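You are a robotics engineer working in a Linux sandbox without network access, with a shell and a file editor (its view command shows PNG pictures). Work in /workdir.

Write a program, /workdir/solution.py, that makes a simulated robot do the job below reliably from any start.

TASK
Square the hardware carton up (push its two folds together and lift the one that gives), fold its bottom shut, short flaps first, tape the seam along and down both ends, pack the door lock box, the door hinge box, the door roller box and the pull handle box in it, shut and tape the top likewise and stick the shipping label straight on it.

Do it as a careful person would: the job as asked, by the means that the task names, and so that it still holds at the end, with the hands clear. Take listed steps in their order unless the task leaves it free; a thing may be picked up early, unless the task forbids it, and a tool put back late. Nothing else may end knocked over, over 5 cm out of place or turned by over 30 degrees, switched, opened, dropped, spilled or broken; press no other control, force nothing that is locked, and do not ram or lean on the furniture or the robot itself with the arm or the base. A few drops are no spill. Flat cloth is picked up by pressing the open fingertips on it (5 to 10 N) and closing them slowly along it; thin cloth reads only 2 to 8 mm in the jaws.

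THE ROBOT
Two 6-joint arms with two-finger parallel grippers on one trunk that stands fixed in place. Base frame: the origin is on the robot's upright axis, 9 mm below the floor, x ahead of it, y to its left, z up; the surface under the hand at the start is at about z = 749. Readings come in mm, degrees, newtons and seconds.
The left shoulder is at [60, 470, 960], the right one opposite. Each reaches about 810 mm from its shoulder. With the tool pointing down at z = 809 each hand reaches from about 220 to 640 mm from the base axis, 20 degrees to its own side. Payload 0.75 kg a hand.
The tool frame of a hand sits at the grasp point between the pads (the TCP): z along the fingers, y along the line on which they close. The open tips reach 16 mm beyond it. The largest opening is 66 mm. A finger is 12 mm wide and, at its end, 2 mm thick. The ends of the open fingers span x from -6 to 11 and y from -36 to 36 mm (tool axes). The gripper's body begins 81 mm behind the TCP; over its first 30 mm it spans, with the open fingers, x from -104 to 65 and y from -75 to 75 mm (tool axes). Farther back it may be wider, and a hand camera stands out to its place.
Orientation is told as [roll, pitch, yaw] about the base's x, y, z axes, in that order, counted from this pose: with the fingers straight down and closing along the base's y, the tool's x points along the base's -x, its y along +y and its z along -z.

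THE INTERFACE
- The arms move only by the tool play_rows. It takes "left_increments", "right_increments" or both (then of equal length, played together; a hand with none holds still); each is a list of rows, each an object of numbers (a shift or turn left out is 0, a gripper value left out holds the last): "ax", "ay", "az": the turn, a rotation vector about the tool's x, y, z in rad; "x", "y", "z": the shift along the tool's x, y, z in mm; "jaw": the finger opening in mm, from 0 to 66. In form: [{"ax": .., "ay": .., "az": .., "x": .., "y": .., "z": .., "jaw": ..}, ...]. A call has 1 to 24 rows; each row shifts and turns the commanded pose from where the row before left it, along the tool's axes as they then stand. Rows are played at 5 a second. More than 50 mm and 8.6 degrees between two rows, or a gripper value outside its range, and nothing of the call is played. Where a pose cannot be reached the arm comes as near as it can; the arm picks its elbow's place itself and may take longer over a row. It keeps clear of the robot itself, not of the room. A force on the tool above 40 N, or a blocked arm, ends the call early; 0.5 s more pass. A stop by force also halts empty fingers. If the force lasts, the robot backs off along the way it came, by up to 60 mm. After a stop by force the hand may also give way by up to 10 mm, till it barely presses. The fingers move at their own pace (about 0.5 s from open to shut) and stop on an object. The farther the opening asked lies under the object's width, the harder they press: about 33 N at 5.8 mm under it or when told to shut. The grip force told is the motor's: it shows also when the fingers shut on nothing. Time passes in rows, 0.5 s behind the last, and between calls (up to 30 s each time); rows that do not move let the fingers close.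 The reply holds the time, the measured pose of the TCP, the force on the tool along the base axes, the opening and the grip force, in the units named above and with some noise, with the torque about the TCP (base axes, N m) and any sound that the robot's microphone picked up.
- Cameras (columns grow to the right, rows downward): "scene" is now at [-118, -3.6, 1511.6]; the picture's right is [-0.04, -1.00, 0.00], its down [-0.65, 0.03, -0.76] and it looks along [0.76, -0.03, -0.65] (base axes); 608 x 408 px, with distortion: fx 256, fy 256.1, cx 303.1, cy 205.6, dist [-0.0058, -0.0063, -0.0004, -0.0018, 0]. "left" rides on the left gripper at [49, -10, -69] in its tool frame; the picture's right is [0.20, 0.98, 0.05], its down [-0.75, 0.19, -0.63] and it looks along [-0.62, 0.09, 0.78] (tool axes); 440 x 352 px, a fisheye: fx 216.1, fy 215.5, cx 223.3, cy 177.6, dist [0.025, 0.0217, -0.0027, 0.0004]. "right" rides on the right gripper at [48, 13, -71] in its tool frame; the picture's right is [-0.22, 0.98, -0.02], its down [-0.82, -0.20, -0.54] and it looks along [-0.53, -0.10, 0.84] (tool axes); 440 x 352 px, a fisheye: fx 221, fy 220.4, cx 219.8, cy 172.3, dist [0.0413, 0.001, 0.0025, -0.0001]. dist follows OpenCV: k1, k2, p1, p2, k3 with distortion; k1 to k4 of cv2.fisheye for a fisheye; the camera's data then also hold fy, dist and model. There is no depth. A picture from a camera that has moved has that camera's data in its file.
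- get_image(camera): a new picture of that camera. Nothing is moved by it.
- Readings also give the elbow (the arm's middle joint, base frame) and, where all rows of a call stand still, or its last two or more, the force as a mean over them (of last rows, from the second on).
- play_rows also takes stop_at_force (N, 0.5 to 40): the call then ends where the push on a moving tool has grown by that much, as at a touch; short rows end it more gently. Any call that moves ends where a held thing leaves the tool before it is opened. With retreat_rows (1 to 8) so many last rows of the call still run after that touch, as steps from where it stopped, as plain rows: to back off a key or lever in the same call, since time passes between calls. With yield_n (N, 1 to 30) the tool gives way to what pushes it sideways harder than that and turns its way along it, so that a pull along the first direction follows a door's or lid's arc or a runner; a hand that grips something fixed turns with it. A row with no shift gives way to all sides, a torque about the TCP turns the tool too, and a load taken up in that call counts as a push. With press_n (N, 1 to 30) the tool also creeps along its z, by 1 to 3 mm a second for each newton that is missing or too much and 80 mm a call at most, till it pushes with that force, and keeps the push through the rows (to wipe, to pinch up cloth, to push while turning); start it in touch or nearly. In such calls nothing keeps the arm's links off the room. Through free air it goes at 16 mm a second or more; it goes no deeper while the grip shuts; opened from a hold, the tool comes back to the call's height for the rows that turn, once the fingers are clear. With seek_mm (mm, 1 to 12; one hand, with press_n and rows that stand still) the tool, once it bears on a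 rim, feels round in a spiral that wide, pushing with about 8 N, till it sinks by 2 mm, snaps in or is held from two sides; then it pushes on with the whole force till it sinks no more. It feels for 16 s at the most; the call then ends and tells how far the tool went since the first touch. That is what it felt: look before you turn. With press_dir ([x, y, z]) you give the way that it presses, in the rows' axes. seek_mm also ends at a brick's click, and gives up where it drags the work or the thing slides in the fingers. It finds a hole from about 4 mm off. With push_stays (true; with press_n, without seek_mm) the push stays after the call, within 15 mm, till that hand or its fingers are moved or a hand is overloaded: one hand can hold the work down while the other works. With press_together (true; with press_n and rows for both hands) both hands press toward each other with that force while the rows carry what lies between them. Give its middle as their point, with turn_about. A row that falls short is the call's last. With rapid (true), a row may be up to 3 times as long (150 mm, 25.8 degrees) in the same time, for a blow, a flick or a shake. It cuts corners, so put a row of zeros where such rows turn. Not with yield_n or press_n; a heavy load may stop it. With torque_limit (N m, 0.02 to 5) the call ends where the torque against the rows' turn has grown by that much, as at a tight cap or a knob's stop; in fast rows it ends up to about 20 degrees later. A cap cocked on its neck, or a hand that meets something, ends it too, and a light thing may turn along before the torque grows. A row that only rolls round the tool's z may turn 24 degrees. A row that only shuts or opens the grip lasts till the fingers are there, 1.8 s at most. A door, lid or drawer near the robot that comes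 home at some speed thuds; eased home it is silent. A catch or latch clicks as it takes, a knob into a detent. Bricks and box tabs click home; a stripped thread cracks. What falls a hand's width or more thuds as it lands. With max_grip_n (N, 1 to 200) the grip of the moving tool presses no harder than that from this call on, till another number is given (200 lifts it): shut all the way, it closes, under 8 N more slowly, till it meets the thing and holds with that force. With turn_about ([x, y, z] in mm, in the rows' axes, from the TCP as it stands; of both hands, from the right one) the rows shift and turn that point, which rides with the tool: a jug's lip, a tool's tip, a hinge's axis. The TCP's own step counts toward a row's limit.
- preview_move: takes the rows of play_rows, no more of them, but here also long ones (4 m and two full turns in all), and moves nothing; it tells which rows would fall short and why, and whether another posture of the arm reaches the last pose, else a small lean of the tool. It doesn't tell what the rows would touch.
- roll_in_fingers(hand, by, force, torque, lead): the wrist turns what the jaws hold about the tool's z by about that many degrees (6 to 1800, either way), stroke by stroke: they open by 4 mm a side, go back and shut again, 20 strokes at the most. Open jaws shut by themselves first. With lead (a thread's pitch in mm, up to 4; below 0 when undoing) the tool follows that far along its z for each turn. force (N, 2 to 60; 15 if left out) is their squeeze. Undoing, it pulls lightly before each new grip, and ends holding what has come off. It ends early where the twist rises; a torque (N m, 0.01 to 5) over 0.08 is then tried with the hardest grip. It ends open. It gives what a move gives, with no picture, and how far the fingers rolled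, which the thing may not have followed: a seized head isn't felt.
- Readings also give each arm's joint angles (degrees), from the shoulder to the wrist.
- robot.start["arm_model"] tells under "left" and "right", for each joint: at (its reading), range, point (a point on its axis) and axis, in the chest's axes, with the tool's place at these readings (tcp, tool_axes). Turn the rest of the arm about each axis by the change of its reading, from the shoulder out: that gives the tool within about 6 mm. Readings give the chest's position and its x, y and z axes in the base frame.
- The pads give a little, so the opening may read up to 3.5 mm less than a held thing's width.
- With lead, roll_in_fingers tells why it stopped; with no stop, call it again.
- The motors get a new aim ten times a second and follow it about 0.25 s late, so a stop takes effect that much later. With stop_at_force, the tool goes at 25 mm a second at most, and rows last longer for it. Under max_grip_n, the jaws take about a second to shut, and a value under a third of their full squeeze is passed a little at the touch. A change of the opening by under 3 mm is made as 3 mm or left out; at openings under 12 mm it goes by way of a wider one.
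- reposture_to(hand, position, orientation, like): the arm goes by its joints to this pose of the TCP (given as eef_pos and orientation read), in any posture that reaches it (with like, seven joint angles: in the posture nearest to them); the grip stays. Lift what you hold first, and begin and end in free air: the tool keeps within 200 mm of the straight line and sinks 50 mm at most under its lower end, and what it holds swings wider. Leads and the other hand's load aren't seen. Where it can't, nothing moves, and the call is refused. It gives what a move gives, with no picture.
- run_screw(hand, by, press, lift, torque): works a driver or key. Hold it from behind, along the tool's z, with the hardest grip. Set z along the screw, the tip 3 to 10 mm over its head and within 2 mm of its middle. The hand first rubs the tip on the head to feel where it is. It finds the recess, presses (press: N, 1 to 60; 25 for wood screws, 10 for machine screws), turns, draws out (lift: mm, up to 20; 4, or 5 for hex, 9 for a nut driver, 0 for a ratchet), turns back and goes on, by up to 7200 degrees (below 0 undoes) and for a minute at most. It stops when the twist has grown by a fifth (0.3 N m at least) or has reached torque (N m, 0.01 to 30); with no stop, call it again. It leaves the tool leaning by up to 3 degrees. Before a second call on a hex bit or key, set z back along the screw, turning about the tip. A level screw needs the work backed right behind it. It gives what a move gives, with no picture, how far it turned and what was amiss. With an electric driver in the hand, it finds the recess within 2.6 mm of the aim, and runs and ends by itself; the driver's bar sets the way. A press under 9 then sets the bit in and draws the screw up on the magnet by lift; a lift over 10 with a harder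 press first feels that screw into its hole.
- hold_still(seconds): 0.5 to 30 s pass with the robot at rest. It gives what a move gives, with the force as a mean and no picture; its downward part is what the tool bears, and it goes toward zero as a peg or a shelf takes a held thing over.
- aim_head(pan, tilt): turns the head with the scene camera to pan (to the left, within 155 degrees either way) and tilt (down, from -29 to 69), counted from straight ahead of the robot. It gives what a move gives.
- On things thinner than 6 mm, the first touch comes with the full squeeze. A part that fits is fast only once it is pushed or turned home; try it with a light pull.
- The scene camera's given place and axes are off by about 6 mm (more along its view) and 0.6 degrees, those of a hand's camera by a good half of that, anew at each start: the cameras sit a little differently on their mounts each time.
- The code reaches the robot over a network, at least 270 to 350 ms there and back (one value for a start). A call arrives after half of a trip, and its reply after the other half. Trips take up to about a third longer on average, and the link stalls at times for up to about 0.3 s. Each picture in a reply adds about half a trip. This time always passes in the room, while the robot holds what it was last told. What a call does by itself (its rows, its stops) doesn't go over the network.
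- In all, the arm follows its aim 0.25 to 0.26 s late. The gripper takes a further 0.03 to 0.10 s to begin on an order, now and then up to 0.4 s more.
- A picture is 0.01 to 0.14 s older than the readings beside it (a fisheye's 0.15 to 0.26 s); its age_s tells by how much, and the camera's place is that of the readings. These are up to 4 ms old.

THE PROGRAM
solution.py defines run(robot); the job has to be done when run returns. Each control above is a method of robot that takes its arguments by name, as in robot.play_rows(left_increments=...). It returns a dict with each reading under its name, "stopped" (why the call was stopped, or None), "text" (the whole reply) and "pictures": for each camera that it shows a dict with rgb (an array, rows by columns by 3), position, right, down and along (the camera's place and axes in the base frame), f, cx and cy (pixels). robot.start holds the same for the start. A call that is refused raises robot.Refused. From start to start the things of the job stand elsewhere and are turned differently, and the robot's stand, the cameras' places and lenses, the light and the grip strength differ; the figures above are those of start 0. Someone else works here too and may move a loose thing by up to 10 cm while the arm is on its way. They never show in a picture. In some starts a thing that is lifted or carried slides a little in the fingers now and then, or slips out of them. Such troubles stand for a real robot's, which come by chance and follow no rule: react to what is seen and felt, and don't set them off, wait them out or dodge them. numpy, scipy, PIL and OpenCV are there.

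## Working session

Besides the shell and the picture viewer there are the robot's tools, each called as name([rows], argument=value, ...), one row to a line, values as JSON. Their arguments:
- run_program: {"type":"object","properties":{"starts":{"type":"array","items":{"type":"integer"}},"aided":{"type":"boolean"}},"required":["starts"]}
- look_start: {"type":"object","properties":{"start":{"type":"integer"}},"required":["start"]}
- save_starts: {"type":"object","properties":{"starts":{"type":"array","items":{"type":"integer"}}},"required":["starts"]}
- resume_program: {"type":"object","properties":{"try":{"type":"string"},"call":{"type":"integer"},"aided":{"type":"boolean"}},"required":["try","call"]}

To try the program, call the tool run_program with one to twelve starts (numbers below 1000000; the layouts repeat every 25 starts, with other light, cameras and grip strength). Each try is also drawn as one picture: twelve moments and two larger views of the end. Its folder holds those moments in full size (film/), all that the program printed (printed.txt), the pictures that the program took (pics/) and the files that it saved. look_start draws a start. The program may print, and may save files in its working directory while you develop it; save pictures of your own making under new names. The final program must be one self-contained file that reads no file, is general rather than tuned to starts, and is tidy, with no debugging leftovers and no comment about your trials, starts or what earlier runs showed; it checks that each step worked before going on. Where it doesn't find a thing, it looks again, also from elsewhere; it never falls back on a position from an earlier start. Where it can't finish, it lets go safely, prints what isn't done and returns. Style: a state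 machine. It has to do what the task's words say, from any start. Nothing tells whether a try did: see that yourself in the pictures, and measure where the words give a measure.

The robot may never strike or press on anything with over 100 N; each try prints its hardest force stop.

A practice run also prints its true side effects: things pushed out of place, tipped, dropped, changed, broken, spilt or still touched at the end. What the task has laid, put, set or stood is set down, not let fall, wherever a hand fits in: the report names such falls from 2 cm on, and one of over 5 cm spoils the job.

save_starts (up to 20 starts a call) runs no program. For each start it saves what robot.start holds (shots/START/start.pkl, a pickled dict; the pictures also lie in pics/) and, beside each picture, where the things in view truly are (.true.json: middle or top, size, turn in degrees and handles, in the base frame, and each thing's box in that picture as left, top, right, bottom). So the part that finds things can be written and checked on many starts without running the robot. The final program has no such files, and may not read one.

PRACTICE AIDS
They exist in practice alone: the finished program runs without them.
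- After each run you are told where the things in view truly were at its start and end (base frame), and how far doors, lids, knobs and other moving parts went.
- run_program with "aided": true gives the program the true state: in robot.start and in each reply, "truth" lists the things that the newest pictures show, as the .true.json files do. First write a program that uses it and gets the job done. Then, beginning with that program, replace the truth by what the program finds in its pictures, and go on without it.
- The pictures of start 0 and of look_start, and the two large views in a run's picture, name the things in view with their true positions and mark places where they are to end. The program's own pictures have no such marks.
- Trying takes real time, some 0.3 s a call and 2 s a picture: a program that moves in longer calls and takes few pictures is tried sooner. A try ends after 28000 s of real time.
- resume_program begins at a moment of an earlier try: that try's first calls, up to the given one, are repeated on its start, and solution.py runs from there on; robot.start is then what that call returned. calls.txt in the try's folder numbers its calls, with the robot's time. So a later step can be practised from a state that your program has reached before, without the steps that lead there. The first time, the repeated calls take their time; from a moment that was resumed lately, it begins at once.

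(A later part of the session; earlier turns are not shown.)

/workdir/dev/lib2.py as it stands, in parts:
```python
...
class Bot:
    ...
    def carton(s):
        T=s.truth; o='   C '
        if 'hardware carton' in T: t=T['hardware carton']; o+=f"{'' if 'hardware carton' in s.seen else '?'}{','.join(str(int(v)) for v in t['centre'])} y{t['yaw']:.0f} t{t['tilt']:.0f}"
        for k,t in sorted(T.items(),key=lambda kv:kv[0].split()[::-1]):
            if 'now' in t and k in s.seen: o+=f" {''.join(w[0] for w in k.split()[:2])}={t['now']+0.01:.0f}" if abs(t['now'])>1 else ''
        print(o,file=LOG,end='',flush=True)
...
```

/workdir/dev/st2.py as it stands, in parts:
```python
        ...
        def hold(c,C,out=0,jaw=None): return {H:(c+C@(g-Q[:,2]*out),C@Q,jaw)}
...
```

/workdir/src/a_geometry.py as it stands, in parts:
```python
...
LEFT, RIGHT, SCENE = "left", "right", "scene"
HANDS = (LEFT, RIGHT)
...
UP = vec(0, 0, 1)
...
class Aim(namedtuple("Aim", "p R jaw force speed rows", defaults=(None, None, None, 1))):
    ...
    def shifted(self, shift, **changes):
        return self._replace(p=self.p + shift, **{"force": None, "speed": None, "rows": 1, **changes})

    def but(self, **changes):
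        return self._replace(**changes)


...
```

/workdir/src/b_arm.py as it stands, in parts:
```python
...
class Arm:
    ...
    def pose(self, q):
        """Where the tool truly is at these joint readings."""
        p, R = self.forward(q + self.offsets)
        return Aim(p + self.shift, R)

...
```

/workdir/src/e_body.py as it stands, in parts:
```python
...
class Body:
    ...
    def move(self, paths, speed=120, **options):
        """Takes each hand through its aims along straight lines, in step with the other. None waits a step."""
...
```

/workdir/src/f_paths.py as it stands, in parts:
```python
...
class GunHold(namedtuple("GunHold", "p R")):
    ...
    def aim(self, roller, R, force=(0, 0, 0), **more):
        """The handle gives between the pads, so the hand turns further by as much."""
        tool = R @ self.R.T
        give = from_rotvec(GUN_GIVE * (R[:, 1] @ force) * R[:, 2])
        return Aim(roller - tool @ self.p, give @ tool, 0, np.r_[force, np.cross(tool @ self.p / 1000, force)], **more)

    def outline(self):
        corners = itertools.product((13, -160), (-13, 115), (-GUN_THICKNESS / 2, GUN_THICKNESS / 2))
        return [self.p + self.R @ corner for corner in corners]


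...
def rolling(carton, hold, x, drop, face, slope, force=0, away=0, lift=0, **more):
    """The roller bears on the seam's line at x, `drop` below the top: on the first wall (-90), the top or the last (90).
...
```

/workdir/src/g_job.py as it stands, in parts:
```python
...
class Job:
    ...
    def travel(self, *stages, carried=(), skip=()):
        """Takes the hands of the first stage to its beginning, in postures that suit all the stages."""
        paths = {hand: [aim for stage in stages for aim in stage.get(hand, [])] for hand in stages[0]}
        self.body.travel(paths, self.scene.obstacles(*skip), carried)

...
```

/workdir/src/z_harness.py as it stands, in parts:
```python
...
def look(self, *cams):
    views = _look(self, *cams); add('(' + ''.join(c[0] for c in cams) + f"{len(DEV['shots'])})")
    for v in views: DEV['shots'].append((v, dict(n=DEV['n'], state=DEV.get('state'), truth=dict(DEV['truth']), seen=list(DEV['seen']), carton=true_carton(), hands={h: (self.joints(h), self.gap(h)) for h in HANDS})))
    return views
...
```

```bash
cd /workdir && cat src/f_paths.py
```

```text
# ------------------------------------------------------------------------------------------------------- paths

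SIDES = {LEFT: 1, RIGHT: -1}


def watching(point, heading, distance=340, pitch=40):
    """The aim from which a hand's camera sees a point just below the fingers."""
    R = pointing(heading, pitch + 15)
    return Aim(point - distance * pointing(heading, pitch)[:, 2] - R @ (49, 0, -70), R, OPEN)


def sliding(flat, goal):
    """Both hands press on the flat carton and take it along."""
    turn, paths = wrap(goal.yaw - flat.yaw), {}
    for hand, side in SIDES.items():
        R = pointing(-55 * side, 55)
        points = [flat.p + (goal.p - flat.p) * t + 90 * level(90 * side + turn * (t - 0.5)) + 7 * UP for t in (0, 0.5, 1)]
        pull = 1.8 * unit(points[2] - points[0]) - 7 * UP
        paths[hand] = [tip_at(points[0] + 50 * UP, R), tip_at(points[0] + 8 * UP, R),
                       tip_at(points[0], R, force=-7 * UP, rows=3), tip_at(points[0], R, force=pull),
                       *(tip_at(point, R, force=pull, speed=60) for point in points[1:]),
                       tip_at(points[2], R, force=-7 * UP, rows=2), tip_at(points[2] + 50 * UP, R, rows=3)]
    return paths


def squaring(flat, angle):
    """The left hand holds the lower layer at its edge; the right pushes the other fold toward it and lifts it.

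    Returns the paths that take hold, that bend the creases to `angle`, and that let go.
    """
    front = Spot(flat.at(-WIDTH / 2, 0, 0), flat.yaw)

    def holding(y, z, force=0, **more):
        return tip_at(front.at(25, y, z), pointing(flat.yaw + 90, 45, 90), 0, -force * UP, **more)

    def lifting(a, radius=143, z=1.5, push=4, **more):
        R = pointing(np.interp(a, (70, 140), (flat.yaw + 180, 86)), np.interp(a, (60, 140), (65, 30)), 90)
        return pad_at(front.at(105 + radius * cos(a), 0, z + radius * sin(a)), R, UP, OPEN,
                      -push * max(0, cos(a)) * flat.x, **more)

    take = {LEFT: [holding(-145, 50), holding(-145, 6), holding(-114, 6, speed=40), holding(-114, 3, 12, rows=4)],
            RIGHT: [lifting(0, 175, 60, 0), lifting(0, 175, 8, 0), None, lifting(0, 172, 1, 0), lifting(0, 147, 1, speed=30)]}
    bend = {RIGHT: [lifting(a, speed=90) for a in (5, 10, 20, *range(30, int(angle), 15), angle)]}
    leave = {RIGHT: [lifting(a, radius, push=0) for a, radius in ((120, 148), (105, 155), (90, 165), (75, 200), (60, 260))],
             LEFT: [None] * 4 + [holding(-150, 35)]}
    return take, bend, leave


def standing_up(tube, goal, slant, swing):
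    """The left hand pinches the upper bottom flap of the lying tube and stands it on its top flaps."""
    middle = tube.at(0, 0, (WIDTH + CARD) / 2)
    grip = np.array([[-cos(slant), 0, sin(slant)], [sin(slant), 0, cos(slant)], [0, 1, 0]])

    def holding(t, back=0, jaw=0, lift=0, **more):
        R = about_z(tube.yaw + wrap(goal.yaw - tube.yaw) * t + swing * sin(180 * t)) @ about_x(-90 * t)
        p = middle + (goal.p - middle) * t
        p[2] = tube.p[2] + (WIDTH + CARD) / 2 * cos(90 * t) + OPEN_END * sin(90 * t) + lift
        return Aim(p + R @ (vec(-0.3 * slant, -107, WIDTH / 2) - back * grip[:, 2]), R @ grip, jaw, **more)

    take = [holding(0, 70, 40), holding(0, 0, 40, speed=60), holding(0, rows=4)]
    carry = [*(holding(t, lift=45 - 25 * t, speed=90) for t in np.linspace(0, 1, 8)), holding(1, speed=30)]
    return take, carry, [holding(1, 0, 40, rows=3), holding(1, 60, 40, 30)]


def at_folds(carton, skew, force=0, out=0, up=0, **more):
    """The half-open fingers of each hand straddle one of the two corners that were the flat carton's folds."""
    across = level(carton.yaw + 90 + skew)
    diagonal, span = (LENGTH + 6) * carton.x + (WIDTH + 6) * across, 40 * across - 19 * carton.x
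    aims = {}
    for hand, side in SIDES.items():
        heading = heading_of(span) - 90 * side
        point = carton.at(0, 0, up - 20) + side * (40 * across + 19 * carton.x - diagonal) / 2 - out * level(heading)
        aims[hand] = tip_at(point, pointing(heading, 25), norm(span), side * force * unit(diagonal), **more)
    return aims


def on_short_flap(carton, hand, angle, out=0, up=0, effort=1.0):
    """A pad lies on the outside of the short flap on that hand's side, which is folded by `angle`."""
    side = SIDES[hand]
    inward = side * carton.x * cos(angle) - UP * sin(angle)
    lean = 12 * (hand == RIGHT)
    point = carton.at(-side * (LENGTH / 2 + out - 46 * sin(angle)), lean, SHORT_HINGE + 46 * cos(angle) + up) - 2 * inward
    R = from_rotvec(lean * carton.x) @ pointing(carton.yaw + 90 - 90 * side, np.interp(angle, (30, 90, 120), (56, 62, 72)), 90)
    R = from_rotvec(lean * np.interp(angle, (0, 45), (2, 0)) * carton.x) @ R
    return pad_at(point, R, side * carton.x, np.interp(angle, (40, 80), (60, 0)),
                  inward * effort * np.interp(angle, (0, 15, 120), (0, 3, 8)))


def facing(carton, hand):
    """The carton's frame as a hand meets it: y leads from the long wall on that hand's side to the other."""
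    return carton.turned(180 * (hand == LEFT))


def over_long_flap(carton, hand, angle, force=0, up=0, beyond=16, push=(0, 0)):
    """The shut fingers lie across the edge of the long flap on that hand's side, their tips `beyond` it."""
    own = facing(carton, hand)
    edge = own.at(25, FLAP * sin(angle) - WIDTH / 2, SHUT_END + 1 + FLAP * cos(angle) + up)
    heading, pitch = own.yaw + np.interp(angle, (45, 90), (115, 108)), np.interp(angle, (0, 50, 90), (12, 22, 31))
    return tip_at(edge + beyond * pointing(heading, pitch - 20)[:, 2], pointing(heading, pitch, -90 * SIDES[hand]), 0,
                  push[0] * own.x + push[1] * own.y - force * UP)


def on_top(carton, hand, x, y, force=0, up=0, push=0, **more):
    """The shut fingers press on the carton from that hand's side, and push it along the seam."""
    own = facing(carton, hand)
    return tip_at(own.at(x, y, SHUT_END + 1 + up), pointing(own.yaw + 110, 36, -90 * SIDES[hand]), 0,
                  push * own.x - force * UP, **more)


class GunHold(namedtuple("GunHold", "p R")):
    """The pose of the gun in the tool frame."""

    def aim(self, roller, R, force=(0, 0, 0), **more):
        """The handle gives between the pads, so the hand turns further by as much."""
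        tool = R @ self.R.T
        give = from_rotvec(GUN_GIVE * (R[:, 1] @ force) * R[:, 2])
        return Aim(roller - tool @ self.p, give @ tool, 0, np.r_[force, np.cross(tool @ self.p / 1000, force)], **more)

    def outline(self):
        corners = itertools.product((13, -160), (-13, 115), (-GUN_THICKNESS / 2, GUN_THICKNESS / 2))
        return [self.p + self.R @ corner for corner in corners]


SWIVEL, GUN_GIVE = 40, 0.9      # degrees; degrees per newton across the roller
GUN_HOLD = GunHold(TIP * UP - about_z(180) @ about_y(SWIVEL - 180) @ GUN_GRIP, about_z(180) @ about_y(SWIVEL - 180))


def raising_gun(gun, steepness):
    """The handle is raised about the nose. It swivels between the pads, which then hold it over a greater length."""
    nose = vec(0, 0, -GUN_THICKNESS / 2)
    return [tip_at(gun.world(nose + about_y(steepness * t) @ (GUN_GRIP - nose) + ROLLER_RADIUS * sin(steepness * t) * UP),
                   pointing(gun.yaw, 90 + (steepness - SWIVEL) * t, 180)) for t in np.linspace(0, 1, 5)]


def rolling(carton, hold, x, drop, face, slope, force=0, away=0, lift=0, **more):
    """The roller bears on the seam's line at x, `drop` below the top: on the first wall (-90), the top or the last (90).

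    The handle leads, `slope` off the upright.
    """
    way = facing(carton, LEFT)
    normal = way.x * sin(face) + UP * cos(face)
    R = np.c_[-way.x * sin(slope) - UP * cos(slope), -way.x * cos(slope) + UP * sin(slope), way.y]
    return hold.aim(way.at(x, 0, SHUT_END - drop) + (ROLLER_RADIUS + away) * normal, R,
                    lift * UP - force * normal, **more)


def clasping(carton, force=0, out=0, roll=0, pitch=13, **more):
    """The fingertips of both hands bear on the long walls of the carton, which is turned over by `roll`."""
    turn, aims = from_rotvec(roll * carton.y), {}
    for hand, twist, jaw in ((LEFT, 0, OPEN), (RIGHT, -90, 0)):
        own = facing(carton, hand)
        aims[hand] = tip_at(own.at(0, -(WIDTH + CARD) / 2 - out, 0) - 20 * turn @ UP,
                            turn @ pointing(own.yaw + 90, pitch * cos(roll), twist), jaw, force * own.y, **more)
    return aims



def at_long_flaps(carton, face, angle, force=0, away=0, up=0, **more):
    """Both long flaps are folded by `angle`. Shut fingers push on their outer face (1), or open ones hook the inner (-1)."""
    aims = {}
    for hand, side in SIDES.items():
        own = facing(carton, hand)
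        push, along = face * (own.y * cos(angle) - UP * sin(angle)), own.y * sin(angle) + UP * cos(angle)
        pitch, jaw = (40, 0) if face > 0 else (72 + 0.8 * angle, 56)
        R = pointing(own.yaw + 90, pitch, -90 * side) @ about_y(20 * (hand == RIGHT))
        point = own.at(0, -WIDTH / 2, LONG_HINGE + up) + FLAP * along + 18 * (-along if face > 0 else R[:, 2])
        aims[hand] = pad_at(point - (3 + away) * push, R, push, jaw, force * push, **more)
    return aims


def gripping(box, R, depth, jaw, back=0, **more):
    """The fingertips are `depth` below the top of the box, either side of it."""
    return tip_at(box.spot.at(0, 0, box.height - depth) - back * R[:, 2], R, jaw, **more)


def lowering(carton, box, lateral, base, depth):
    """Takes a box down into the carton. The hand leans toward the middle to clear the flaps."""
    lean = math.copysign(6 if base else 14, lateral)
    tilt = from_rotvec(lean * carton.x)
    inner = math.copysign(box.width / 2, lateral)
    tips = (carton.at(STACK_X, lateral - inner, 2 * CARD - SHUT_END + base) + tilt @ (inner * carton.y + (box.height - depth) * UP))
    down = tip_at(tips, tilt @ pointing(carton.yaw, 90))
    return [tip_at(carton.at(STACK_X, 0, OPEN_END + 45), from_rotvec(-12 * carton.x) @ pointing(carton.yaw, 90)),
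            tip_at(carton.at(STACK_X, lateral / 2, 85), from_rotvec(lean / 2 * carton.x) @ pointing(carton.yaw, 90)),
            down.shifted(45 * UP), down.shifted(10 * UP, speed=50), down]


def held_corners(box, depth):
    return [vec(x * box.length, y * box.width, TIP + box.height - depth) for x in (-0.5, 0.5) for y in (-0.5, 0.5)]


def together(steps):
    """Turns a list of steps, each with aims for some hands, into a path for each hand."""
    return {hand: [step.get(hand) for step in steps] for hand in HANDS if any(hand in step for step in steps)}
```

```bash
cd /workdir && cat src/c_camera.py src/z_harness.py && cat mk && cat dev/truth.py
```

```text
# ----------------------------------------------------------------------------------------------------- cameras

class View:
    """A picture, with the lens and the place of its camera."""

    def __init__(self, camera, picture, arm=None, q=None):
        self.camera, self.arm, self.q = camera, arm, q
        self.rgb = np.ascontiguousarray(picture["rgb"], np.uint8)
        self.focal = vec(picture["f"], picture.get("fy", picture["f"]))
        self.centre = vec(picture["cx"], picture["cy"])
        self.lens = vec(*picture.get("dist", [0] * 5))
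        self.fisheye = picture.get("model") == "fisheye"
        u, _, vt = np.linalg.svd(np.array([picture["right"], picture["down"], picture["along"]], float).T)
        self.p, self.R = self.mount = vec(*picture["position"]), u @ vt
        if arm:
            p, R = arm.forward(q)
            self.mount = R.T @ (self.p - p), R.T @ self.R

    def place(self, error):
        """Puts the camera where it truly is, given the error of its mount (a shift and a turn in its own axes)."""
        p, R = self.mount
        if self.arm:
            tool = self.arm.pose(self.q)
            p, R = tool.p + tool.R @ p, tool.R @ R
        self.p, self.R = p + R @ error[:3], R @ from_rotvec(error[3:])

    def project(self, points):
        seen = (points - self.p) @ self.R
        across, depth = seen[..., :2], seen[..., 2:]
        if self.fisheye:
            radius = np.linalg.norm(across, axis=-1, keepdims=True) + 1e-9
            angle = np.minimum(np.arctan2(radius, depth), 1.7)
            flat = across / radius * angle * np.polyval([*self.lens[3::-1], 1], angle ** 2)
        else:
            k1, k2, p1, p2, k3 = self.lens
            flat = np.clip(across / np.maximum(depth, 1), -1.5, 1.5)
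            r2 = (flat ** 2).sum(-1, keepdims=True)
            flat = flat * (np.polyval([k3, k2, k1, 1], r2) + 2 * (flat @ (p2, p1))[..., None]) + r2 * (p2, p1)
        return flat * self.focal + self.centre

    def rays(self, pixels):
        """Unit rays through these pixels, in the camera's own axes."""
        matrix = np.r_[np.c_[np.diag(self.focal), self.centre], [[0, 0, 1]]]
        undistort = cv2.fisheye.undistortPoints if self.fisheye else cv2.undistortPoints
        flat = undistort(np.asarray(pixels, float).reshape(-1, 1, 2), matrix, self.lens)[:, 0]
        rays = np.c_[flat, np.ones(len(flat))]
        return rays / np.linalg.norm(rays, axis=1, keepdims=True)


def match_features(views):
    """Points that two pictures have in common: the numbers of both views, and the ray in each."""
    sift = cv2.SIFT_create(1800, contrastThreshold=0.015)
    features = []
    for view in views:
        points, looks = sift.detectAndCompute(cv2.cvtColor(view.rgb, cv2.COLOR_RGB2GRAY), None)
        pixels = np.array([point.pt for point in points]) - 0.25
        features.append((pixels, view.rays(pixels), np.sqrt(looks / looks.sum(1, keepdims=True))))
    matches = []
    for i, j in itertools.combinations(range(len(views)), 2):
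        (pixels_i, rays_i, looks_i), (pixels_j, rays_j, looks_j) = features[i], features[j]
        unlike = 1 - looks_i @ looks_j.T
        partner = unlike.argmin(1)
        best, second = np.partition(unlike, 1, axis=1)[:, :2].T
        good = (unlike.argmin(0)[partner] == np.arange(len(partner))) & (best < 0.55 * second)
        if views[i].camera == views[j].camera:
            good &= np.linalg.norm(pixels_i - pixels_j[partner], axis=1) > 4
        if good.sum() >= 6:
            matches.append(np.c_[np.tile((i, j), (good.sum(), 1)), rays_i[good], rays_j[partner[good]]])
    matches = np.vstack(matches)
    return matches[:, 0].astype(int), matches[:, 1].astype(int), matches[:, 2:5], matches[:, 5:]


def calibrate(views, arms, mounts):
    """Sets the joint offsets and mount errors at which rays to the same point meet. Returns how many pairs do."""
    first, second, first_rays, second_rays = match_features(views)

    def misses(errors):
        errors = errors.reshape(5, 6)
        for hand, offsets in zip(HANDS, errors):
            arms[hand].set_offsets(offsets)
        mounts.update(zip((*HANDS, SCENE), errors[2:]))
        for view in views:
            view.place(mounts[view.camera])
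        p, R = np.array([view.p for view in views]), np.array([view.R for view in views])
        a, b = np.einsum("nij,nj->ni", R[first], first_rays), np.einsum("nij,nj->ni", R[second], second_rays)
        plane_a, plane_b = np.cross(p[first] - p[second], a), np.cross(p[first] - p[second], b)
        return 220 * (plane_a * b).sum(1) / np.sqrt((plane_a ** 2 + plane_b ** 2).sum(1) + 1)

    usual = vec(*[1, 0.5, 0.5, 3, 3, 3] * 2, *[3.5, 3.5, 4, 0.35, 0.35, 0.35] * 2, 6, 6, 10, 0.6, 0.6, 0.6)
    errors = np.zeros(len(usual))
    for pixels in (20, 14, 10, 7, 5, 3, 2, 1.4, 1, 0.7, 0.5, 0.5, 0.5, 0.5):
        miss = misses(errors)
        slopes = np.array([(misses(errors + 0.01 * step) - miss) / 0.01 for step in np.eye(len(usual))])
        weighted = slopes / (pixels + miss ** 2 / pixels) ** 2
        errors = errors - np.linalg.solve(weighted @ slopes.T + np.diag(usual ** -2), weighted @ miss + errors / usual ** 2)
    return int((abs(misses(errors)) < 0.7).sum())



# ===================================================================== practice harness (not in the final program)
import pickle, time, traceback, builtins
np.set_printoptions(precision=1, suppress=True, linewidth=200)
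LOG = open('log.txt', 'w'); DEV = dict(n=0, truth={}, seen=[], shots=[], states={})
def log(*a): builtins.print('\n', *a, file=LOG, flush=True, end='')
def add(*a): builtins.print(' ', *a, file=LOG, flush=True, end='')
def print(*a): log('>>', *a)
def I(v): return ','.join(str(int(round(x))) for x in np.ravel(v))
def note(reply):
    if 'truth' in reply:
        DEV['seen'] = []
        for t in reply['truth']:
            k = t['name'].replace('hardware carton ', ''); DEV['truth'][k] = t; DEV['seen'].append(k)
def true_carton():
    T = {k: DEV['truth'][k] for k in DEV['seen']}; a = DEV.get('wall', 90)
    for k in ('left wall', 'right wall'): a = T[k]['now'] if k in T else a
    if 'back wall' in T: a = 180 - T['back wall']['now']
    DEV['wall'] = a; s = vec(cos(a), 0, sin(a)) * 76.8; o = -s; A = []; B = []
    mid = {'front': o, 'back': s, 'left': vec(-106.8, 0, 0), 'right': vec(106.8, 0, 0)}
    for k, t in T.items():
        w = k.split()
        if k == 'hardware carton': A += [o]; B += [t['centre']]
        elif w[-1] == 'wall': A += [mid[w[0]]]; B += [t['centre']]
        elif w[-1] == 'flap': A += [mid[w[0]] + vec(0, (1 if w[1] == 'top' else -1) * (47 if w[0] in ('left', 'right') else 50.5), 0)]; B += [t['pivot']]
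    A = np.array(A); B = np.array(B, float)
    if len(A) < 3 or np.linalg.svd(A - A.mean(0))[1][1] < 40:
        t = T.get('hardware carton')
        if not t or 'inside' not in T: return None
        X = level(t['yaw']); N = level(t['yaw'] + 90); N = N * np.sign(N @ (vec(*T['inside']['top']) - t['centre'])) * sin(t['tilt']) + UP * cos(t['tilt'])
        R = np.c_[X, np.cross(N, X), N]
        return vec(*t['centre']) - R @ o, R, a
    R = Rotation.align_vectors(B - B.mean(0), A - A.mean(0))[0].as_matrix()
    return B.mean(0) - R @ A.mean(0), R, a
def clog():
    t = true_carton()
    if t is None: return
    DEV['carton'] = t
    c, R, a = t; o = f"C {I(c)} y{atan2(R[1, 0], R[0, 0]):.0f} w{a:.0f}" + ("" if abs(R[2]).max() > .9995 else f" up{I(R[2] * 57)}")
    for k, t in sorted(DEV['truth'].items(), key=lambda kv: kv[0].split()[::-1]):
        if k.endswith('flap') and k in DEV['seen'] and abs(t['now']) > 1.5: o += f" {''.join(w[0] for w in k.split()[:2])}={t['now'] + .01:.0f}"
    if o != DEV.get('last'): add(o)
    DEV['last'] = o
def true_gun(body):
    t = DEV['truth']['red tape gun']; c = vec(*t['centre']); v = vec(*t['handles'][0]) - c
    R = Rotation.align_vectors([v, -body.pose(RIGHT).R[:, 1]], [vec(-93.3, -17.3, 0), vec(0, 1, 0)], weights=[np.inf, 1])[0].as_matrix()
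    return c - R @ GUN_MIDDLE, R
def glog(body):
    r, G = true_gun(body); t = body.pose(RIGHT); H = t.R.T @ G; c = DEV['job'].scene.carton
    add(f"G{I(t.R.T @ (r - t.p))} a{atan2(H[0, 0], H[2, 0]):.0f}" + (f" R{I(Spot(DEV['carton'][0], c.yaw).local(r))}" if c and norm(r - c.p) < 300 else f" z{r[2]:.0f}"))
_call, _look, _step = Body.call, Body.look, Job.step
def call(self, control, **kw):
    DEV['n'] += 1; old = dict(DEV['truth']); reply = _call(self, control, **kw); note(reply)
    if control == 'play_rows':
        o = f"#{DEV['n']}"
        for h in HANDS:
            if h + '_increments' in kw:
                e = self.pose(h).p - self.aim(h).p; dq = abs(self.joints(h) - self.arms[h].q).max(); f = vec(*reply[h + '_ft_force'])
                o += f" |{h[0]} {I(self.tip(h))}" + (f" e{I(e)}" if norm(e) > 3 else '') + (f" dq{dq:.0f}" if dq > 8 else '') + (f" f{I(f)}" if norm(f) > 12 else '') + (f" g{self.gap(h):.1f}" if abs(self.gap(h) - self.arms[h].jaw) > 1.5 else '')
        log(o)
    if reply.get('stopped'): add('STOP', reply['stopped'][:110])
    for l in reply['text'].split('\n'):
        if l and control != 'get_image' and not any(k in l[:25] for k in ('eef_pos', 'orientation', 'ft_', 'mean force', 'finger_gap', 'grip_force', 'joint angles', 'elbow', 'joints allow', 'chest ', 'head pan', 'time_s', 'stops so far', 'stopped in')): add('<<' + l[:150] + '>>')
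    if control != 'get_image' or kw['camera'] == SCENE: clog()
    for k in DEV['seen']:
        t = DEV['truth'][k]
        if k == 'red tape gun' and 15 < self.gap(RIGHT) < 28 and control == 'play_rows': glog(self)
        elif (k.endswith('box') or k in ('label feeder', 'red tape gun', 'shipping label')) and k in old and norm(vec(*t['centre']) - old[k]['centre']) > 3: add(f"[{k.split()[-2]} {I(t['centre'])} y{t['yaw']:.0f} t{t['tilt']:.0f}]")
    return reply
def look(self, *cams):
    views = _look(self, *cams); add('(' + ''.join(c[0] for c in cams) + f"{len(DEV['shots'])})")
    for v in views: DEV['shots'].append((v, dict(n=DEV['n'], state=DEV.get('state'), truth=dict(DEV['truth']), seen=list(DEV['seen']), carton=true_carton(), hands={h: (self.joints(h), self.gap(h)) for h in HANDS})))
    return views
def plain(o):
    if isinstance(o, tuple) and hasattr(o, '_fields'): return ('@nt', type(o).__name__, [plain(v) for v in o])
    if isinstance(o, (list, tuple, set)): return type(o)(plain(v) for v in o)
    if isinstance(o, dict): return {k: plain(v) for k, v in o.items() if k not in ('robot', 'readings')}
    if type(o).__name__ in globals() and hasattr(o, '__dict__') and not isinstance(o, Rotation): return ('@ob', type(o).__name__, plain(o.__dict__))
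    return o
def unplain(o):
    if isinstance(o, tuple) and o and isinstance(o[0], str) and o[0] == '@nt': return globals()[o[1]](*unplain(o[2]))
    if isinstance(o, tuple) and o and isinstance(o[0], str) and o[0] == '@ob': x = object.__new__(globals()[o[1]]); x.__dict__.update(unplain(o[2])); return x
    if isinstance(o, (list, tuple, set)): return type(o)(unplain(v) for v in o)
    if isinstance(o, dict): return {k: unplain(v) for k, v in o.items()}
    return o
class Enough(BaseException): pass
def step(self):
    DEV['state'] = self.state; DEV['states'][DEV['n']] = pickle.dumps((plain(self.__dict__), DEV['truth']))
    log(f"== {self.state} @{DEV['n']} t={self.body.readings['time_s']:.0f}")
    DEV['count'] = DEV.get('count', 0) + 1
    if self.state in UNTIL and DEV['count'] > 1: raise Enough
    _step(self)
Body.call, Body.look, Job.step = call, look, step
def run(robot):
    note(robot.start); job = DEV['job'] = Job(robot)
    if RESUME:
        DEV['n'] = RESUME[0]; d, tr = pickle.loads(RESUME[1]); job.__dict__.update(unplain(d)); DEV['truth'] = {**tr, **DEV['truth']}
        job.body.robot, job.body.readings = robot, dict(robot.start); job.state = STATE or job.state; job.scene.__dict__ = {**Scene().__dict__, **job.scene.__dict__}
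    try: (extra if 'extra' in globals() else Job.run)(job)
    except Enough: pass
    except Exception: log(' / '.join(l.strip()[-110:] for l in traceback.format_exc().split('\n') if 'File' in l or l[:1].strip())[-200:][::1].replace('File "solution.py", line ', ''))
    finally:
        log(f"== end t={job.body.readings['time_s']:.0f} cpu={time.process_time():.0f}")
        for v, d in DEV['shots']: v.place(job.body.mounts[v.camera])
        pickle.dump([({k: plain(x) for k, x in v.__dict__.items() if k in ('camera', 'arm', 'q', 'rgb', 'focal', 'centre', 'lens', 'fisheye', 'p', 'R', 'mount')}, d) for v, d in DEV['shots']], open('shots.pkl', 'wb'))
        DEV['states'][-1] = pickle.dumps((plain(job.__dict__), DEV['truth'])); pickle.dump(DEV['states'], open('states.pkl', 'wb'))
        if AWAY: robot.aim_head(pan=150, tilt=-20)
#!/usr/bin/env python3
"""mk [final] [until=a,b] [resume=RUN_startN:call] [extra=file] [away]"""
import sys,glob,pickle,py_compile
o=dict((a.split('=')+[1])[:2] for a in sys.argv[1:])
s=''.join(open(f).read() for f in sorted(glob.glob('/workdir/src/[a-y]_*.py')))
if 'final' not in o:
    r=None
    if 'resume' in o:
        d,n=o['resume'].split(':'); r=(int(n),pickle.load(open(f'/workdir/runs/{d}/states.pkl','rb'))[int(n)])
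    s+=open('/workdir/src/z_harness.py').read()+f"UNTIL={o.get('until','').split(',')!r}\nAWAY={'away' in o}\nSTATE={o.get('state')!r}\nRESUME={r!r}\n"
    for f in o.get('extra','').split(','):
        if f: s+=open(f'/workdir/dev/{f}.py').read()
open('/workdir/solution.py','w').write(s); py_compile.compile('/workdir/solution.py',doraise=True)

def _T(k): return DEV['truth'][k]
def _blk(k):
    t = _T(k); return Block(Spot(vec(*t['centre'][:2], t['foot_top_z'][0]), t['yaw']), *t['size'])
def _survey(self, views):
    self.bench = _T('door lock box')['foot_top_z'][0]; self.leaflet = _blk('leaflet')
    for k in BOXES: self.find_box(k, views)
    self.find_flat(views); self.find_gun(views); self.find_label(views)
def _box(self, k, views): self.boxes[k] = _blk(k); return self.boxes[k]
def _flat(self, views):
    c, R, a = true_carton() or (add('STALE'), DEV['carton'])[1]; self.flat = self.on_bench(Spot(c, heading_of(R[:, 0]))); return self.flat
def _gun(self, views):
    t = _T('red tape gun'); self.gun = Spot(Spot(vec(*t['centre']), t['yaw']).world(-GUN_MIDDLE), t['yaw']); return self.gun
def _label(self, views):
    t = _T('shipping label'); self.label = Spot(vec(*t['centre']), t['yaw'] + 90); return self.label
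def _tube(self, views):
    c, R, a = true_carton() or (add('STALE'), DEV['carton'])[1]; self.tube = self.on_bench(Spot(c, heading_of(R[:, 0]))); self.corner = a; return self.tube
def _carton(self, views, *a, **k):
    c, R, a = true_carton() or (add('STALE'), DEV['carton'])[1]; self.carton = Spot(c, wrap(heading_of(R[:, 0]) + 90, 180) - 90); self.skew = wrap(heading_of(R[:, 0] * cos(a) + R[:, 2] * sin(a)) - self.carton.yaw - 90, 180); return self.carton
Scene.survey, Scene.find_box, Scene.find_flat, Scene.find_gun, Scene.find_label, Scene.find_tube, Scene.find_carton = _survey, _box, _flat, _gun, _label, _tube, _carton
def _hold(self, views, t, hold):
    r, G = true_gun(DEV['job'].body); return GunHold(t.R.T @ (r - t.p), t.R.T @ G)
Scene.find_hold = _hold
```

```bash
cd /workdir && cat dev/off.py && cat dev/dr.py && cat lg sv fv ed | head -120; ls dev runs | tr '\n' ' '
```

```text
"""offline helpers"""
import glob,pickle,os,sys,time
for f in sorted(glob.glob('/workdir/src/[a-y]_*.py')): exec(compile(open(f).read(),f,'exec'))
np.set_printoptions(precision=1,suppress=True,linewidth=200)
_h=open('/workdir/src/z_harness.py').read(); exec(_h[_h.index('def unplain'):_h.index('class Enough')])
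def I(v): return ','.join(str(int(round(x))) for x in np.ravel(v))
def shots(d):
    o=[]
    for v,m in pickle.load(open(f'/workdir/runs/{d}/shots.pkl','rb')):
        x=object.__new__(View); x.__dict__.update(unplain(v)); x.meta=m; o.append(x)
    return o
def state(d,n=-1):
    s,t=pickle.loads(pickle.load(open(f'/workdir/runs/{d}/states.pkl','rb'))[n]); j=object.__new__(Job); j.__dict__.update(unplain(s)); return j,t
def runs(*pats): return [os.path.basename(d) for p in pats for d in sorted(glob.glob(f'/workdir/runs/{p}*'))]
def sheet(ims,cols,out='a',sc=1):
    H=max(i.shape[0] for i in ims);W=max(i.shape[1] for i in ims); M=np.zeros((-(-len(ims)//cols)*H,cols*W,3),np.uint8)
    for k,i in enumerate(ims): M[k//cols*H:,k%cols*W:][:i.shape[0],:i.shape[1]]=i if i.ndim==3 else i[...,None]
    cv2.imwrite(f'/workdir/v/{out}.png',cv2.resize(M,None,fx=sc,fy=sc,interpolation=cv2.INTER_AREA if sc<1 else cv2.INTER_CUBIC)[:,:,::-1])

def use_truth():
    g=globals(); g['DEV']={}; exec(_h[_h.index('def true_carton'):_h.index('def clog')],g); exec(open('/workdir/dev/truth.py').read(),g)
def fake(j,verbose=True):
    """dry run: no physics; the scene is as expected"""
    b=j.body; b.readings={'time_s':0}; j.scene.__dict__={**Scene().__dict__,**j.scene.__dict__}
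    Body.call=lambda s,c,**k:{'stopped':None}; Body.joints=lambda s,h:s.arms[h].q; Body.look=lambda s,*c:[]
    class Any(float):
        __lt__=__gt__=lambda s,o:(o in(17,28))
        __sub__=lambda s,o:0
    Body.gap=lambda s,h:Any(1)
    for k in ('flat','tube','carton','gun','label'): setattr(Scene,'find_'+k,lambda s,*a,k=k,**kw:getattr(s,k))
    Scene.find_box=lambda s,n,*a,**k:s.boxes[n]; Scene.find_hold=lambda s,v,t,h:h
    j.worst={}
    def play(s,tracks,**o):
        out=''
        for h,t in tracks.items():
            a=s.arms[h]; Q=np.array([a.q]+[x[0] for x in t]); m=np.minimum(Q-JOINT_LOW,JOINT_HIGH-Q).min(0); d=abs(np.diff(Q,axis=0)).max()
            for x in t: a.row_to(*x)
            c=min(clearance(hand_points(a.pose(q),a.jaw),j.scene.fixtures()) for q in Q)
            out+=f' |{h[0]} n{len(t)} m{m.min():.0f}(q{m.argmin()}) d{d:.0f} c{c:.0f}'
            w=j.worst.setdefault(j.state,[99,0,999]); w[:]=min(w[0],round(m.min())),max(w[1],round(d)),min(w[2],round(c))
        if verbose: print(j.state,out)
    Body.play=play
    return j

def dense_hand(a,jaw=None):
    jaw=(a.jaw or 0) if jaw is None else jaw
    def box(x,y,z): return list(itertools.product(*[np.linspace(l,h,int((h-l)/10)+2) for l,h in (x,y,z)]))
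    P=box((-20,20),(-75,75),(-103,-81))+box((-104,-20),(-22,22),(-140,-102))+box((20,65),(-22,22),(-103,-65))+box((-30,30),(-32,32),(-235,-103))
    for z in np.linspace(-81,16,14):
        w=np.interp(z,(-55,-20,16),(24,14,6)); t=np.interp(z,(-55,-20,16),(29,15,2))
        P+=[(x*w,s*(jaw/2+k*t),z) for x in(-1,0,1) for s in(-1,1) for k in(0,.5,1)]
    return a.p+np.array(P)@a.R.T

def ortho(v,spot,z,x0,x1,y0,y1,res=1.0):
    X,Y=np.meshgrid(np.arange(x0,x1,res),np.arange(y1,y0,-res)); P=spot.world(np.stack([X,Y,0*X+z],-1).reshape(-1,3))
    uv=v.project(P).reshape(*X.shape,2).astype(np.float32); return cv2.remap(v.rgb,uv[...,0],uv[...,1],cv2.INTER_CUBIC)

def layouts():
    import json
    L={}
    for d in glob.glob('/workdir/shots/*'):
        for f in glob.glob(d+'/pics/*.true.json'):
            for t in json.load(open(f))['things']: L.setdefault(int(os.path.basename(d))%25,{}).setdefault(t['name'],t)
    return dict(sorted(L.items()))

def arm_gap(A,al,ar,extra=None):
    out=[]
    for h,a in ((LEFT,al),(RIGHT,ar)):
        q=A[h].postures(a)
        if not q: return -99
        *_,e,w=A[h].links(q[0]); out.append((dense_hand(a),np.linspace(e,w,20)))
    (hl,fl),(hr,fr)=out
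    if extra is not None: hr=np.vstack([hr,extra])
    return min(cdist(hl,hr).min(),cdist(hl,fr).min()-35,cdist(fl,hr).min()-35,cdist(fl,fr).min()-70)
def fine_ease(arm,P):
    Q=[Aim(*blend(a,b,t)) for a,b in zip(P,P[1:]) for t in np.linspace(0,1,8)]; return arm.best_ease(Q)
def trace(arm,P,k=0):
    q=arm.postures(P[0])[k]; o=[]
    for a,b in zip(P[:1]+P,P):
        for t in np.linspace(0,1,12):
            n=Arm.nearest(arm.postures(blend(a,b,t)),q); q=q if n is None else n
        o+=[f"{norm(b.p-200*b.R[:,2]-arm.shoulder):.0f}:{I(q[3:])}"]
    return ' '.join(o)
exec(open('/workdir/dev/off.py').read())
r,n=sys.argv[1].split(':'); j=fake(state(r,int(n))[0],len(sys.argv)>3); j.scene.skew=-15
for st in sys.argv[2].split(','):
    j.state=st; getattr(j,st)()
print(j.worst)
#!/bin/bash
# lg RUN [from-pattern] [width]
for d in /workdir/runs/$1*; do echo "--- $(basename $d)"; sed -n "/${2:-== plan}/,\$p" $d/log.txt | sed -E "s/ [bflr]b=(89|90)//g" | cut -c1-${3:-170} | tr -s ' '; echo; done
#!/usr/bin/env python3
"""sv RUN i,j,k [cols] [scale]  - sheet of shots"""
exec(open('/workdir/dev/off.py').read())
V=shots(runs(sys.argv[1])[0]); a=sys.argv
sheet([V[i].rgb if V[i].camera!=SCENE else V[i].rgb[28:380,84:524] for i in map(int,a[2].split(','))],int(a[3]) if len(a)>3 else 3,sc=float(a[4]) if len(a)>4 else 1)
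#!/usr/bin/env python3
"""fv RUN i,j,k [cols] [scale] - film frames"""
exec(open('/workdir/dev/off.py').read())
a=sys.argv; F=sorted(glob.glob(f'/workdir/runs/{runs(a[1])[0]}/film/*')); ims=[cv2.imread(F[int(i)])[:,:,::-1] for i in a[2].split(',')]
print([os.path.basename(F[int(i)]) for i in a[2].split(',')],ims[0].shape)
sheet(ims,int(a[3]) if len(a)>3 else 3,sc=float(a[4]) if len(a)>4 else 1)
#!/usr/bin/env python3
"""ed FILE <<< 'old\n=>\nnew\n====\nold...'"""
import sys,glob
f=glob.glob(f'/workdir/src/{sys.argv[1]}_*.py')[0] if len(sys.argv[1])<3 else sys.argv[1]; s=open(f).read()
for blk in sys.stdin.read().rstrip('\n').split('\n====\n'):
    a,b=(blk+'\n').split('\n=>\n'); b=b[:-1]
    if '\n...\n' in a:
        h,t=a.split('\n...\n'); assert s.count(h)==1,(s.count(h),h); i=s.index(h); j=s.index(t,i+len(h))+len(t); s=s[:i]+b+s[j:]
    else:
        assert s.count(a)==1,(s.count(a),a); s=s.replace(a,b)
open(f,'w').write(s)
dev: an1.py cal0.py camlib.py dr.py dry.py e1.py e2.py e3.py e4.py e5.py e6.py fitk.py fitk2.py fitk3.py fitk4.py fitk5.py kin.py last.sh lay.py lib0.py lib1.py lib2.py mk.sh mont.py off.py orth.py p1.py p2.py plan1.py q.py st1.py st2.py t1.py t2.py t3.py truepose.py truth.py x.py  runs: 002_start2 003_start0 004_start0 005_start7 006_start7 007_start7 008_start5 008_start7 009_start7 010_start7 011_start7 012_start7 013_start7 014_start7 015_start7 016_start5 017_start5 018_start5 019_start5 020_start5 021_start7 022_start7 023_start7 024_start7 025_start7 026_start7 027_start7 028_start7 029_start7 030_start7 031_start7 032_start7 033_start7 034_start7 035_start7 036_start7 037_start7 038_start7 039_start7 040_start7 041_start7 042_start7 043_start7 044_start7 045_start7 046_start7 048_start7 049_start7 050_start7 051_start7 052_start7 053_start7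 054_start1 054_start4 054_start5 054_start7 054_start8 055_start7 056_start5 057_start10 057_start12 057_start15 057_start17 057_start18 057_start2 057_start3 057_start6 057_start8 058_start3 058_start5 059_start5 060_start5 061_start5 062_start5 063_start5 064_start5 065_start5 066_start5 067_start5 068_start5 069_start5 070_start5 071_start5 072_start5 073_start5 074_start5 075_start5 076_start5 077_start5 078_start5 079_start5 080_start5 081_start5 082_start5 083_start5 084_start5 
```

```bash
cd /workdir && ./lg 084 '==' 220; cat dev/x.py; ./lg 072 '== tape' 220 | head -40
```

```text
--- 084_start5
 == end t=614 cpu=0

def extra(job):
    body,scene=job.body,job.scene; carton=scene.carton; edge=108.6; p=body.aim(LEFT)
    def roll(*w,**h): return rolling(carton,job.hold,*w,**h)
    def st(): return [roll(-edge, -50, -90, 20, away=25), roll(-edge, TAIL, -90, 8, away=20, speed=80), roll(-edge, TAIL, -90, 6),
                     roll(-edge, TAIL, -90, 6, 3, rows=4), roll(-edge, 8, -90, 8, 3, lift=2),
                     roll(-edge, -12, -90, 12, 1, lift=3), roll(6 - edge, -3, 0, 15, lift=2, rows=3),
                     roll(16 - edge, 0, 0, 15, rows=2), roll(22 - edge, 0, 0, 15, 5, rows=2), roll(-55, 0, 0, 20, 7)]
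    job.travel({RIGHT: st()}, carried=job.hold.outline(), skip=["gun"])
    job.hold = scene.find_hold(body.look(SCENE, *HANDS), body.pose(RIGHT), job.hold); f=st()
    body.move({RIGHT: f[:2]})
    body.move({RIGHT: f[2:4], LEFT: [None, p.but(force=2 * carton.x - 14 * UP)]}, 30)
    body.move({RIGHT: f[4:8]}, 30)
    body.move({RIGHT: f[8:], LEFT: [None, p.but(force=-14 * UP)]}, 30)
    body.look(SCENE,*HANDS)
    body.move({LEFT: [p.but(rows=2), p.shifted(15 * UP)]},60); body.look(SCENE,*HANDS)
    body.move({LEFT: [p.shifted(35 * UP)]},60); body.look(SCENE,*HANDS)
--- 072_start5
 == tape @119 t=254
 #120 |r 483,-62,1161 e0,4,-3 g21.6 C 384,-7,876 y-37 w88 ft=3 G146,36,126 a48 R142,8,101 (slr0)
 #124 |r 513,-85,1067 e3,0,2 g21.6 G147,36,126 a49 R143,1,4
 #125 |l 358,-10,930 e-2,-4,3 f-9,8,15 |r 499,-75,1061 e0,2,-3 f-5,-8,-9 g22.1 G149,24,129 a48 R121,-1,-2
 #126 |r 496,-69,1105 e1,4,-1 g22.1 <<heard: rip, rip>> G147,25,130 a48 R120,6,42
 #127 |r 481,-57,1130 e-3,8,3 g21.8 G146,31,130 a48 R114,11,66
 #128 |r 464,-45,1130 e2,3,1 f11,12,2 g21.6 G146,32,130 a48 R108,7,67
 #129 |r 457,-42,1130 e3,0,3 f10,11,4 g21.6 G145,33,130 a48 R98,7,68
 #130 |l 358,-10,930 e-1,-4,3 f-3,4,17 |r 416,-16,1126 e5,-6,2 g21.6 <<heard: rip, rip>> C 384,-7,876 y-37 w88 ft=3 G145,32,130 a47 R60,0,65
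 #131 |l 418,38,930 f2,1,16 C 384,-7,876 y-37 w88 G145,32,130 a47 R60,0,65
 #132 |r 268,101,1106 e4,-2,5 f0,-15,-2 g21.6 <<heard: rip, rip, rip, rip>> G147,30,128 a48 R-70,2,65
 #133 |r 227,130,1098 e1,-1,3 f0,-18,-6 g21.6 <<heard: rip>> G146,32,128 a48 R-109,-1,64
 #134 |l 418,38,930 f-3,1,18 |r 206,147,1072 f0,-20,-9 g21.6 G147,37,127 a48 R-121,-3,48
 #135 |r 203,149,1061 e3,-2,2 g22.1 <<heard: rip>> G146,44,126 a48 R-120,-3,40
 #136 |r 199,154,1018 e5,-2,0 g22.6 <<heard: rip>> C 384,-8,876 y-37 w88 G148,47,121 a50 R-121,-8,3 (slr3)
 #140 |r 203,152,1020 e4,0,-9 f-3,27,-4 g22.6 C 384,-7,876 y-37 w88 ft=3 G146,49,123 a49 R-136,-4,-10
 #141 |r 219,139,1017 e2,0,-7 f0,24,-4 g22.6 G147,48,122 a50 R-137,-6,-26
 #142 |r 210,142,1014 f2,-18,-6 g22.6 G148,48,122 a49 R-141,-8,-28
 #143 |r 208,145,1003 f2,-16,-4 g22.6 G147,48,122 a49 R-139,-6,-35
 #144 |r 280,94,1139 e2,2,-5 g22.1 G144,43,129 a47 R-170,5,76
 #145 |l 425,49,987 C 384,-7,876 y-37 w88 G143,44,131 a47 R-171,7,76
 == put_gun_back @145 t=304
 #146 |r 504,-451,987 f13,1,-1 g21.6 <<heard: snap>> G138,33,143 a43 z838
 #147 |r 500,-452,949 e1,-2,-2 f13,2,-3 g21.6 G138,34,142 a43 z802
 #148 |r 501,-452,915 e2,-2,4 g21.8 G138,36,139 a44 z771
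 #149 |r 428,-417,766 e-1,-3,0 g22.1 G189,32,1 a91 z779
 #150 |r 429,-416,874 (sr6)
 == check_tape @152 t=320
 #153 |l 201,132,1008 |r 469,-198,1010 C 384,-8,876 y-37 w88 (slr8)
 == turn_over @156 t=325
 == end t=325 cpu=1
```

```bash
cd /workdir && cat runs/084_start5/log.txt | cut -c1-220; ./lg 081 '== fold_long' 220 | tail -45; cat runs/081_start5/printed.txt | tail; ls runs/081_start5
```

```text
 #268 |r 486,-64,1085 e0,5,-5 f11,13,-1 g21.6  C 391,-7,802 y140 w90 bt=89 ft=90 lt=90 rt=90  G145,37,126 a49 R139,7,99  (slr0)
 #272 |r 516,-89,992 e2,2,2 g21.6  G147,37,126 a49 R141,4,3
 #273 |l 366,-7,856 e0,-2,3 f-11,10,20 |r 503,-80,987 e0,2,-3 g22.1  <<heard: rip>>  G147,25,129 a48 R120,3,-2
 #274 |r 462,-43,1055 e3,2,3 g21.6  <<heard: snap, rip, rip>>  G146,33,129 a48 R97,9,67
 #275 |l 367,-8,856 e1,-3,3 f-1,4,19 |r 423,-14,1052 e5,-3,2 g21.6  <<heard: rip, rip>>  C 391,-7,802 y140 w90 bt=90 ft=90 lt=90 rt=90  G147,32,128 a48 R59,2,65  (slr3)
 #279 |l 365,-5,856 e-2,0,-11 f9,-10,-14  C 390,-4,802 y140 w90 bt=90 ft=90 lt=90 rt=90  [handle 394,37,806 y138 t3]  G147,32,129 a48 R58,2,65  (slr6)
 #283 |l 362,-1,857 e-4,4,-30 f13,-14,-24  C 386,0,802 y140 w90 bt=90 ft=90 lt=90 rt=90  [handle 391,41,806 y138 t3]  G147,33,127 a48 R56,0,65  C 386,0,802 y139 w90 bt=90 ft=90 lt=90 rt=90  (slr9)
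 == end t=614 cpu=0
 #242 |r 318,-85,926
 #243 |r 351,-100,949 e0,-1,-4
 #244 |r 395,-13,916 e0,5,7 C 393,7,802 y146 w90 bt=-28 ft=37 lt=86 rt=98
 #245 |l 282,83,967 |r 413,-4,852 e2,-2,-1 f-7,-8,19 C 391,-7,802 y140 w90 bt=-28 ft=90 lt=90 rt=90 [roller 349,-20,805 y138 t5] [handle 395,35,806 y138 t3]
 #246 |r 390,-38,854 f0,-2,16
 #247 |l 287,141,979 (sl5)
 #250 |l 477,99,925 e1,4,1 f-16,7,-1 C 391,-7,802 y140 w90 bt=-28 ft=90 lt=90 rt=90
 #251 |l 448,64,915 f-15,8,0 C 391,-7,802 y140 w90 bt=3 ft=90 lt=90 rt=90
 #252 |l 459,78,929 f-16,7,0
 #253 |l 427,92,953
 #254 |l 380,11,908 C 391,-7,802 y140 w90 bt=47 ft=90 lt=90 rt=90
 #255 |l 366,-7,856 e0,-2,3 f-11,10,18 C 391,-7,802 y140 w90 bt=89 ft=90 lt=90 rt=90
 #256 |l 366,-7,856 e0,-2,3 f-9,10,19 |r 371,-90,922 e0,0,-4
 #257 |r 292,-146,976 C 391,-7,802 y140 w90 bt=89 ft=90 lt=90 rt=90 (sr7)
 == take_gun @259 t=571
 #260 |r 434,-417,875 (sr9)
 #263 |r 434,-418,855
 #264 |r 432,-419,764 g21.8 G185,32,0 a90 z779
 #265 |r 500,-454,908 e-2,0,-4 f-12,0,-4 g22.1 G146,31,128 a48 z772
 #266 |r 501,-454,908 e-2,0,-3 g21.6 G146,32,128 a48 z772
 #267 |r 502,-454,947 e0,0,-4 g21.6 G146,32,128 a48 z811
 == tape @267 t=590
 #268 |r 486,-65,1085 e0,5,-4 f10,12,-1 g21.6 G146,37,126 a49 R139,7,99 (slr11)
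 #272 |r 517,-89,992 e2,1,2 g21.6 G146,35,127 a48 R143,6,4
 #273 |l 366,-7,856 e0,-2,4 f-11,11,19 |r 504,-81,987 e0,1,-3 g22.1 <<heard: rip>> G146,26,129 a48 R121,3,-1
 #274 |r 461,-43,1055 e2,2,2 g21.6 <<heard: snap, rip, rip>> G146,34,128 a48 R95,7,67
 #275 |l 367,-8,856 e1,-3,3 f-6,6,18 |r 422,-13,1052 e4,-2,1 g21.6 <<heard: rip, rip>> C 391,-7,802 y140 w90 bt=90 ft=90 lt=90 rt=90 G146,34,128 a48 R55,2,65
 #276 |l 408,28,856 e-18,-8,0 f-12,7,17 C 431,28,802 y139 w90 bt=90 ft=90 lt=90 rt=90 G145,33,129 a48 R42,-49,65
 #277 |r 280,106,1031 e4,-1,4 f0,-14,0 g21.6 <<heard: snap>> G147,31,127 a48 R-79,-49,65
 #278 |r 237,137,1014 e-3,0,-7 f0,-20,-7 g21.6 C 432,28,802 y139 w90 bt=90 ft=90 lt=90 rt=90 G147,33,127 a48 R-124,-57,53
 #279 |l 408,27,855 e-17,-8,0 f-7,3,18 |r 226,153,998 e8,-3,-2 f1,-22,-5 g21.6 G146,33,127 a48 R-121,-53,52
 #280 |r 216,160,947 e8,-3,2 f0,-20,-3 g21.8 G146,40,126 a48 R-120,-54,11
 #281 |r 343,56,1114 e2,3,-5 g21.8 G146,42,128 a48 R-159,-46,139
 #282 |l 431,53,896 e-4,6,-19 f1,-2,-13 C 448,44,817 y141 w90 up0,56,-12 bt=90 ft=70 lt=90 rt=90 G146,41,129 a48 R-160,-70,123
 == put_gun_back @282 t=632
 #283 |r 506,-455,985 g21.6 <<heard: rip>> C 448,41,802 y142 w90 bt=52 ft=53 lt=87 rt=87 G139,33,138 a44 z841
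 #284 |r 503,-456,951 g21.6 G139,33,140 a44 z805
 #285 |r 504,-456,914 e1,-2,3 g21.6 G140,34,137 a45 z772
 #286 |r 433,-420,767 g22.1 G188,31,3 a90 z779
 #287 |r 433,-417,875 [handle 452,83,806 y141 t3] (sr14)
 == check_tape @289 t=648
 #290 |l 214,141,935 |r 468,-200,936 (slr16)
 == stick_label @293 t=653
 == end t=653 cpu=1

calls.txt
film
film.png
log.txt
pics
printed.txt
shots.pkl
solution.py
states.pkl
```

```bash
cd /workdir && cat > dev/x.py <<'E'
def extra(job):
    body,scene=job.body,job.scene; carton=scene.carton; edge=108.6; p=body.aim(LEFT); T=38
    def roll(*w,**h): return rolling(carton,job.hold,*w,**h)
    def st(): return [roll(-edge, -50, -90, 20, away=25), roll(-edge, T, -90, 8, away=20, speed=80), roll(-edge, T, -90, 6),
                     roll(-edge, T-4, -90, 6, 3, rows=4), roll(-edge, 8, -90, 8, 3, lift=2),
                     roll(-edge, -12, -90, 12, 1, lift=3), roll(6 - edge, -3, 0, 15, lift=2, rows=3),
                     roll(16 - edge, 0, 0, 15, rows=2), roll(22 - edge, 0, 0, 15, 5, rows=2), roll(-55, 0, 0, 20, 7)]
    job.travel({RIGHT: st()}, carried=job.hold.outline(), skip=["gun"])
    job.hold = scene.find_hold(body.look(SCENE, *HANDS), body.pose(RIGHT), job.hold); f=st()
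    body.move({RIGHT: f[:2]})
    body.move({RIGHT: f[2:4], LEFT: [None, p.but(force=2 * carton.x - 14 * UP)]}, 30)
    for a in f[4:8]: body.move({RIGHT: [a]}, 30)
    body.move({RIGHT: f[8:], LEFT: [None, p.but(force=-14 * UP)]}, 30)
    body.look(SCENE,*HANDS)
    body.move({LEFT: [p.but(rows=2), p.shifted(15 * UP)]},60); body.look(SCENE,*HANDS)
E
./mk resume=081_start5:267 extra=truth,x away
```

```text
(no output)
```

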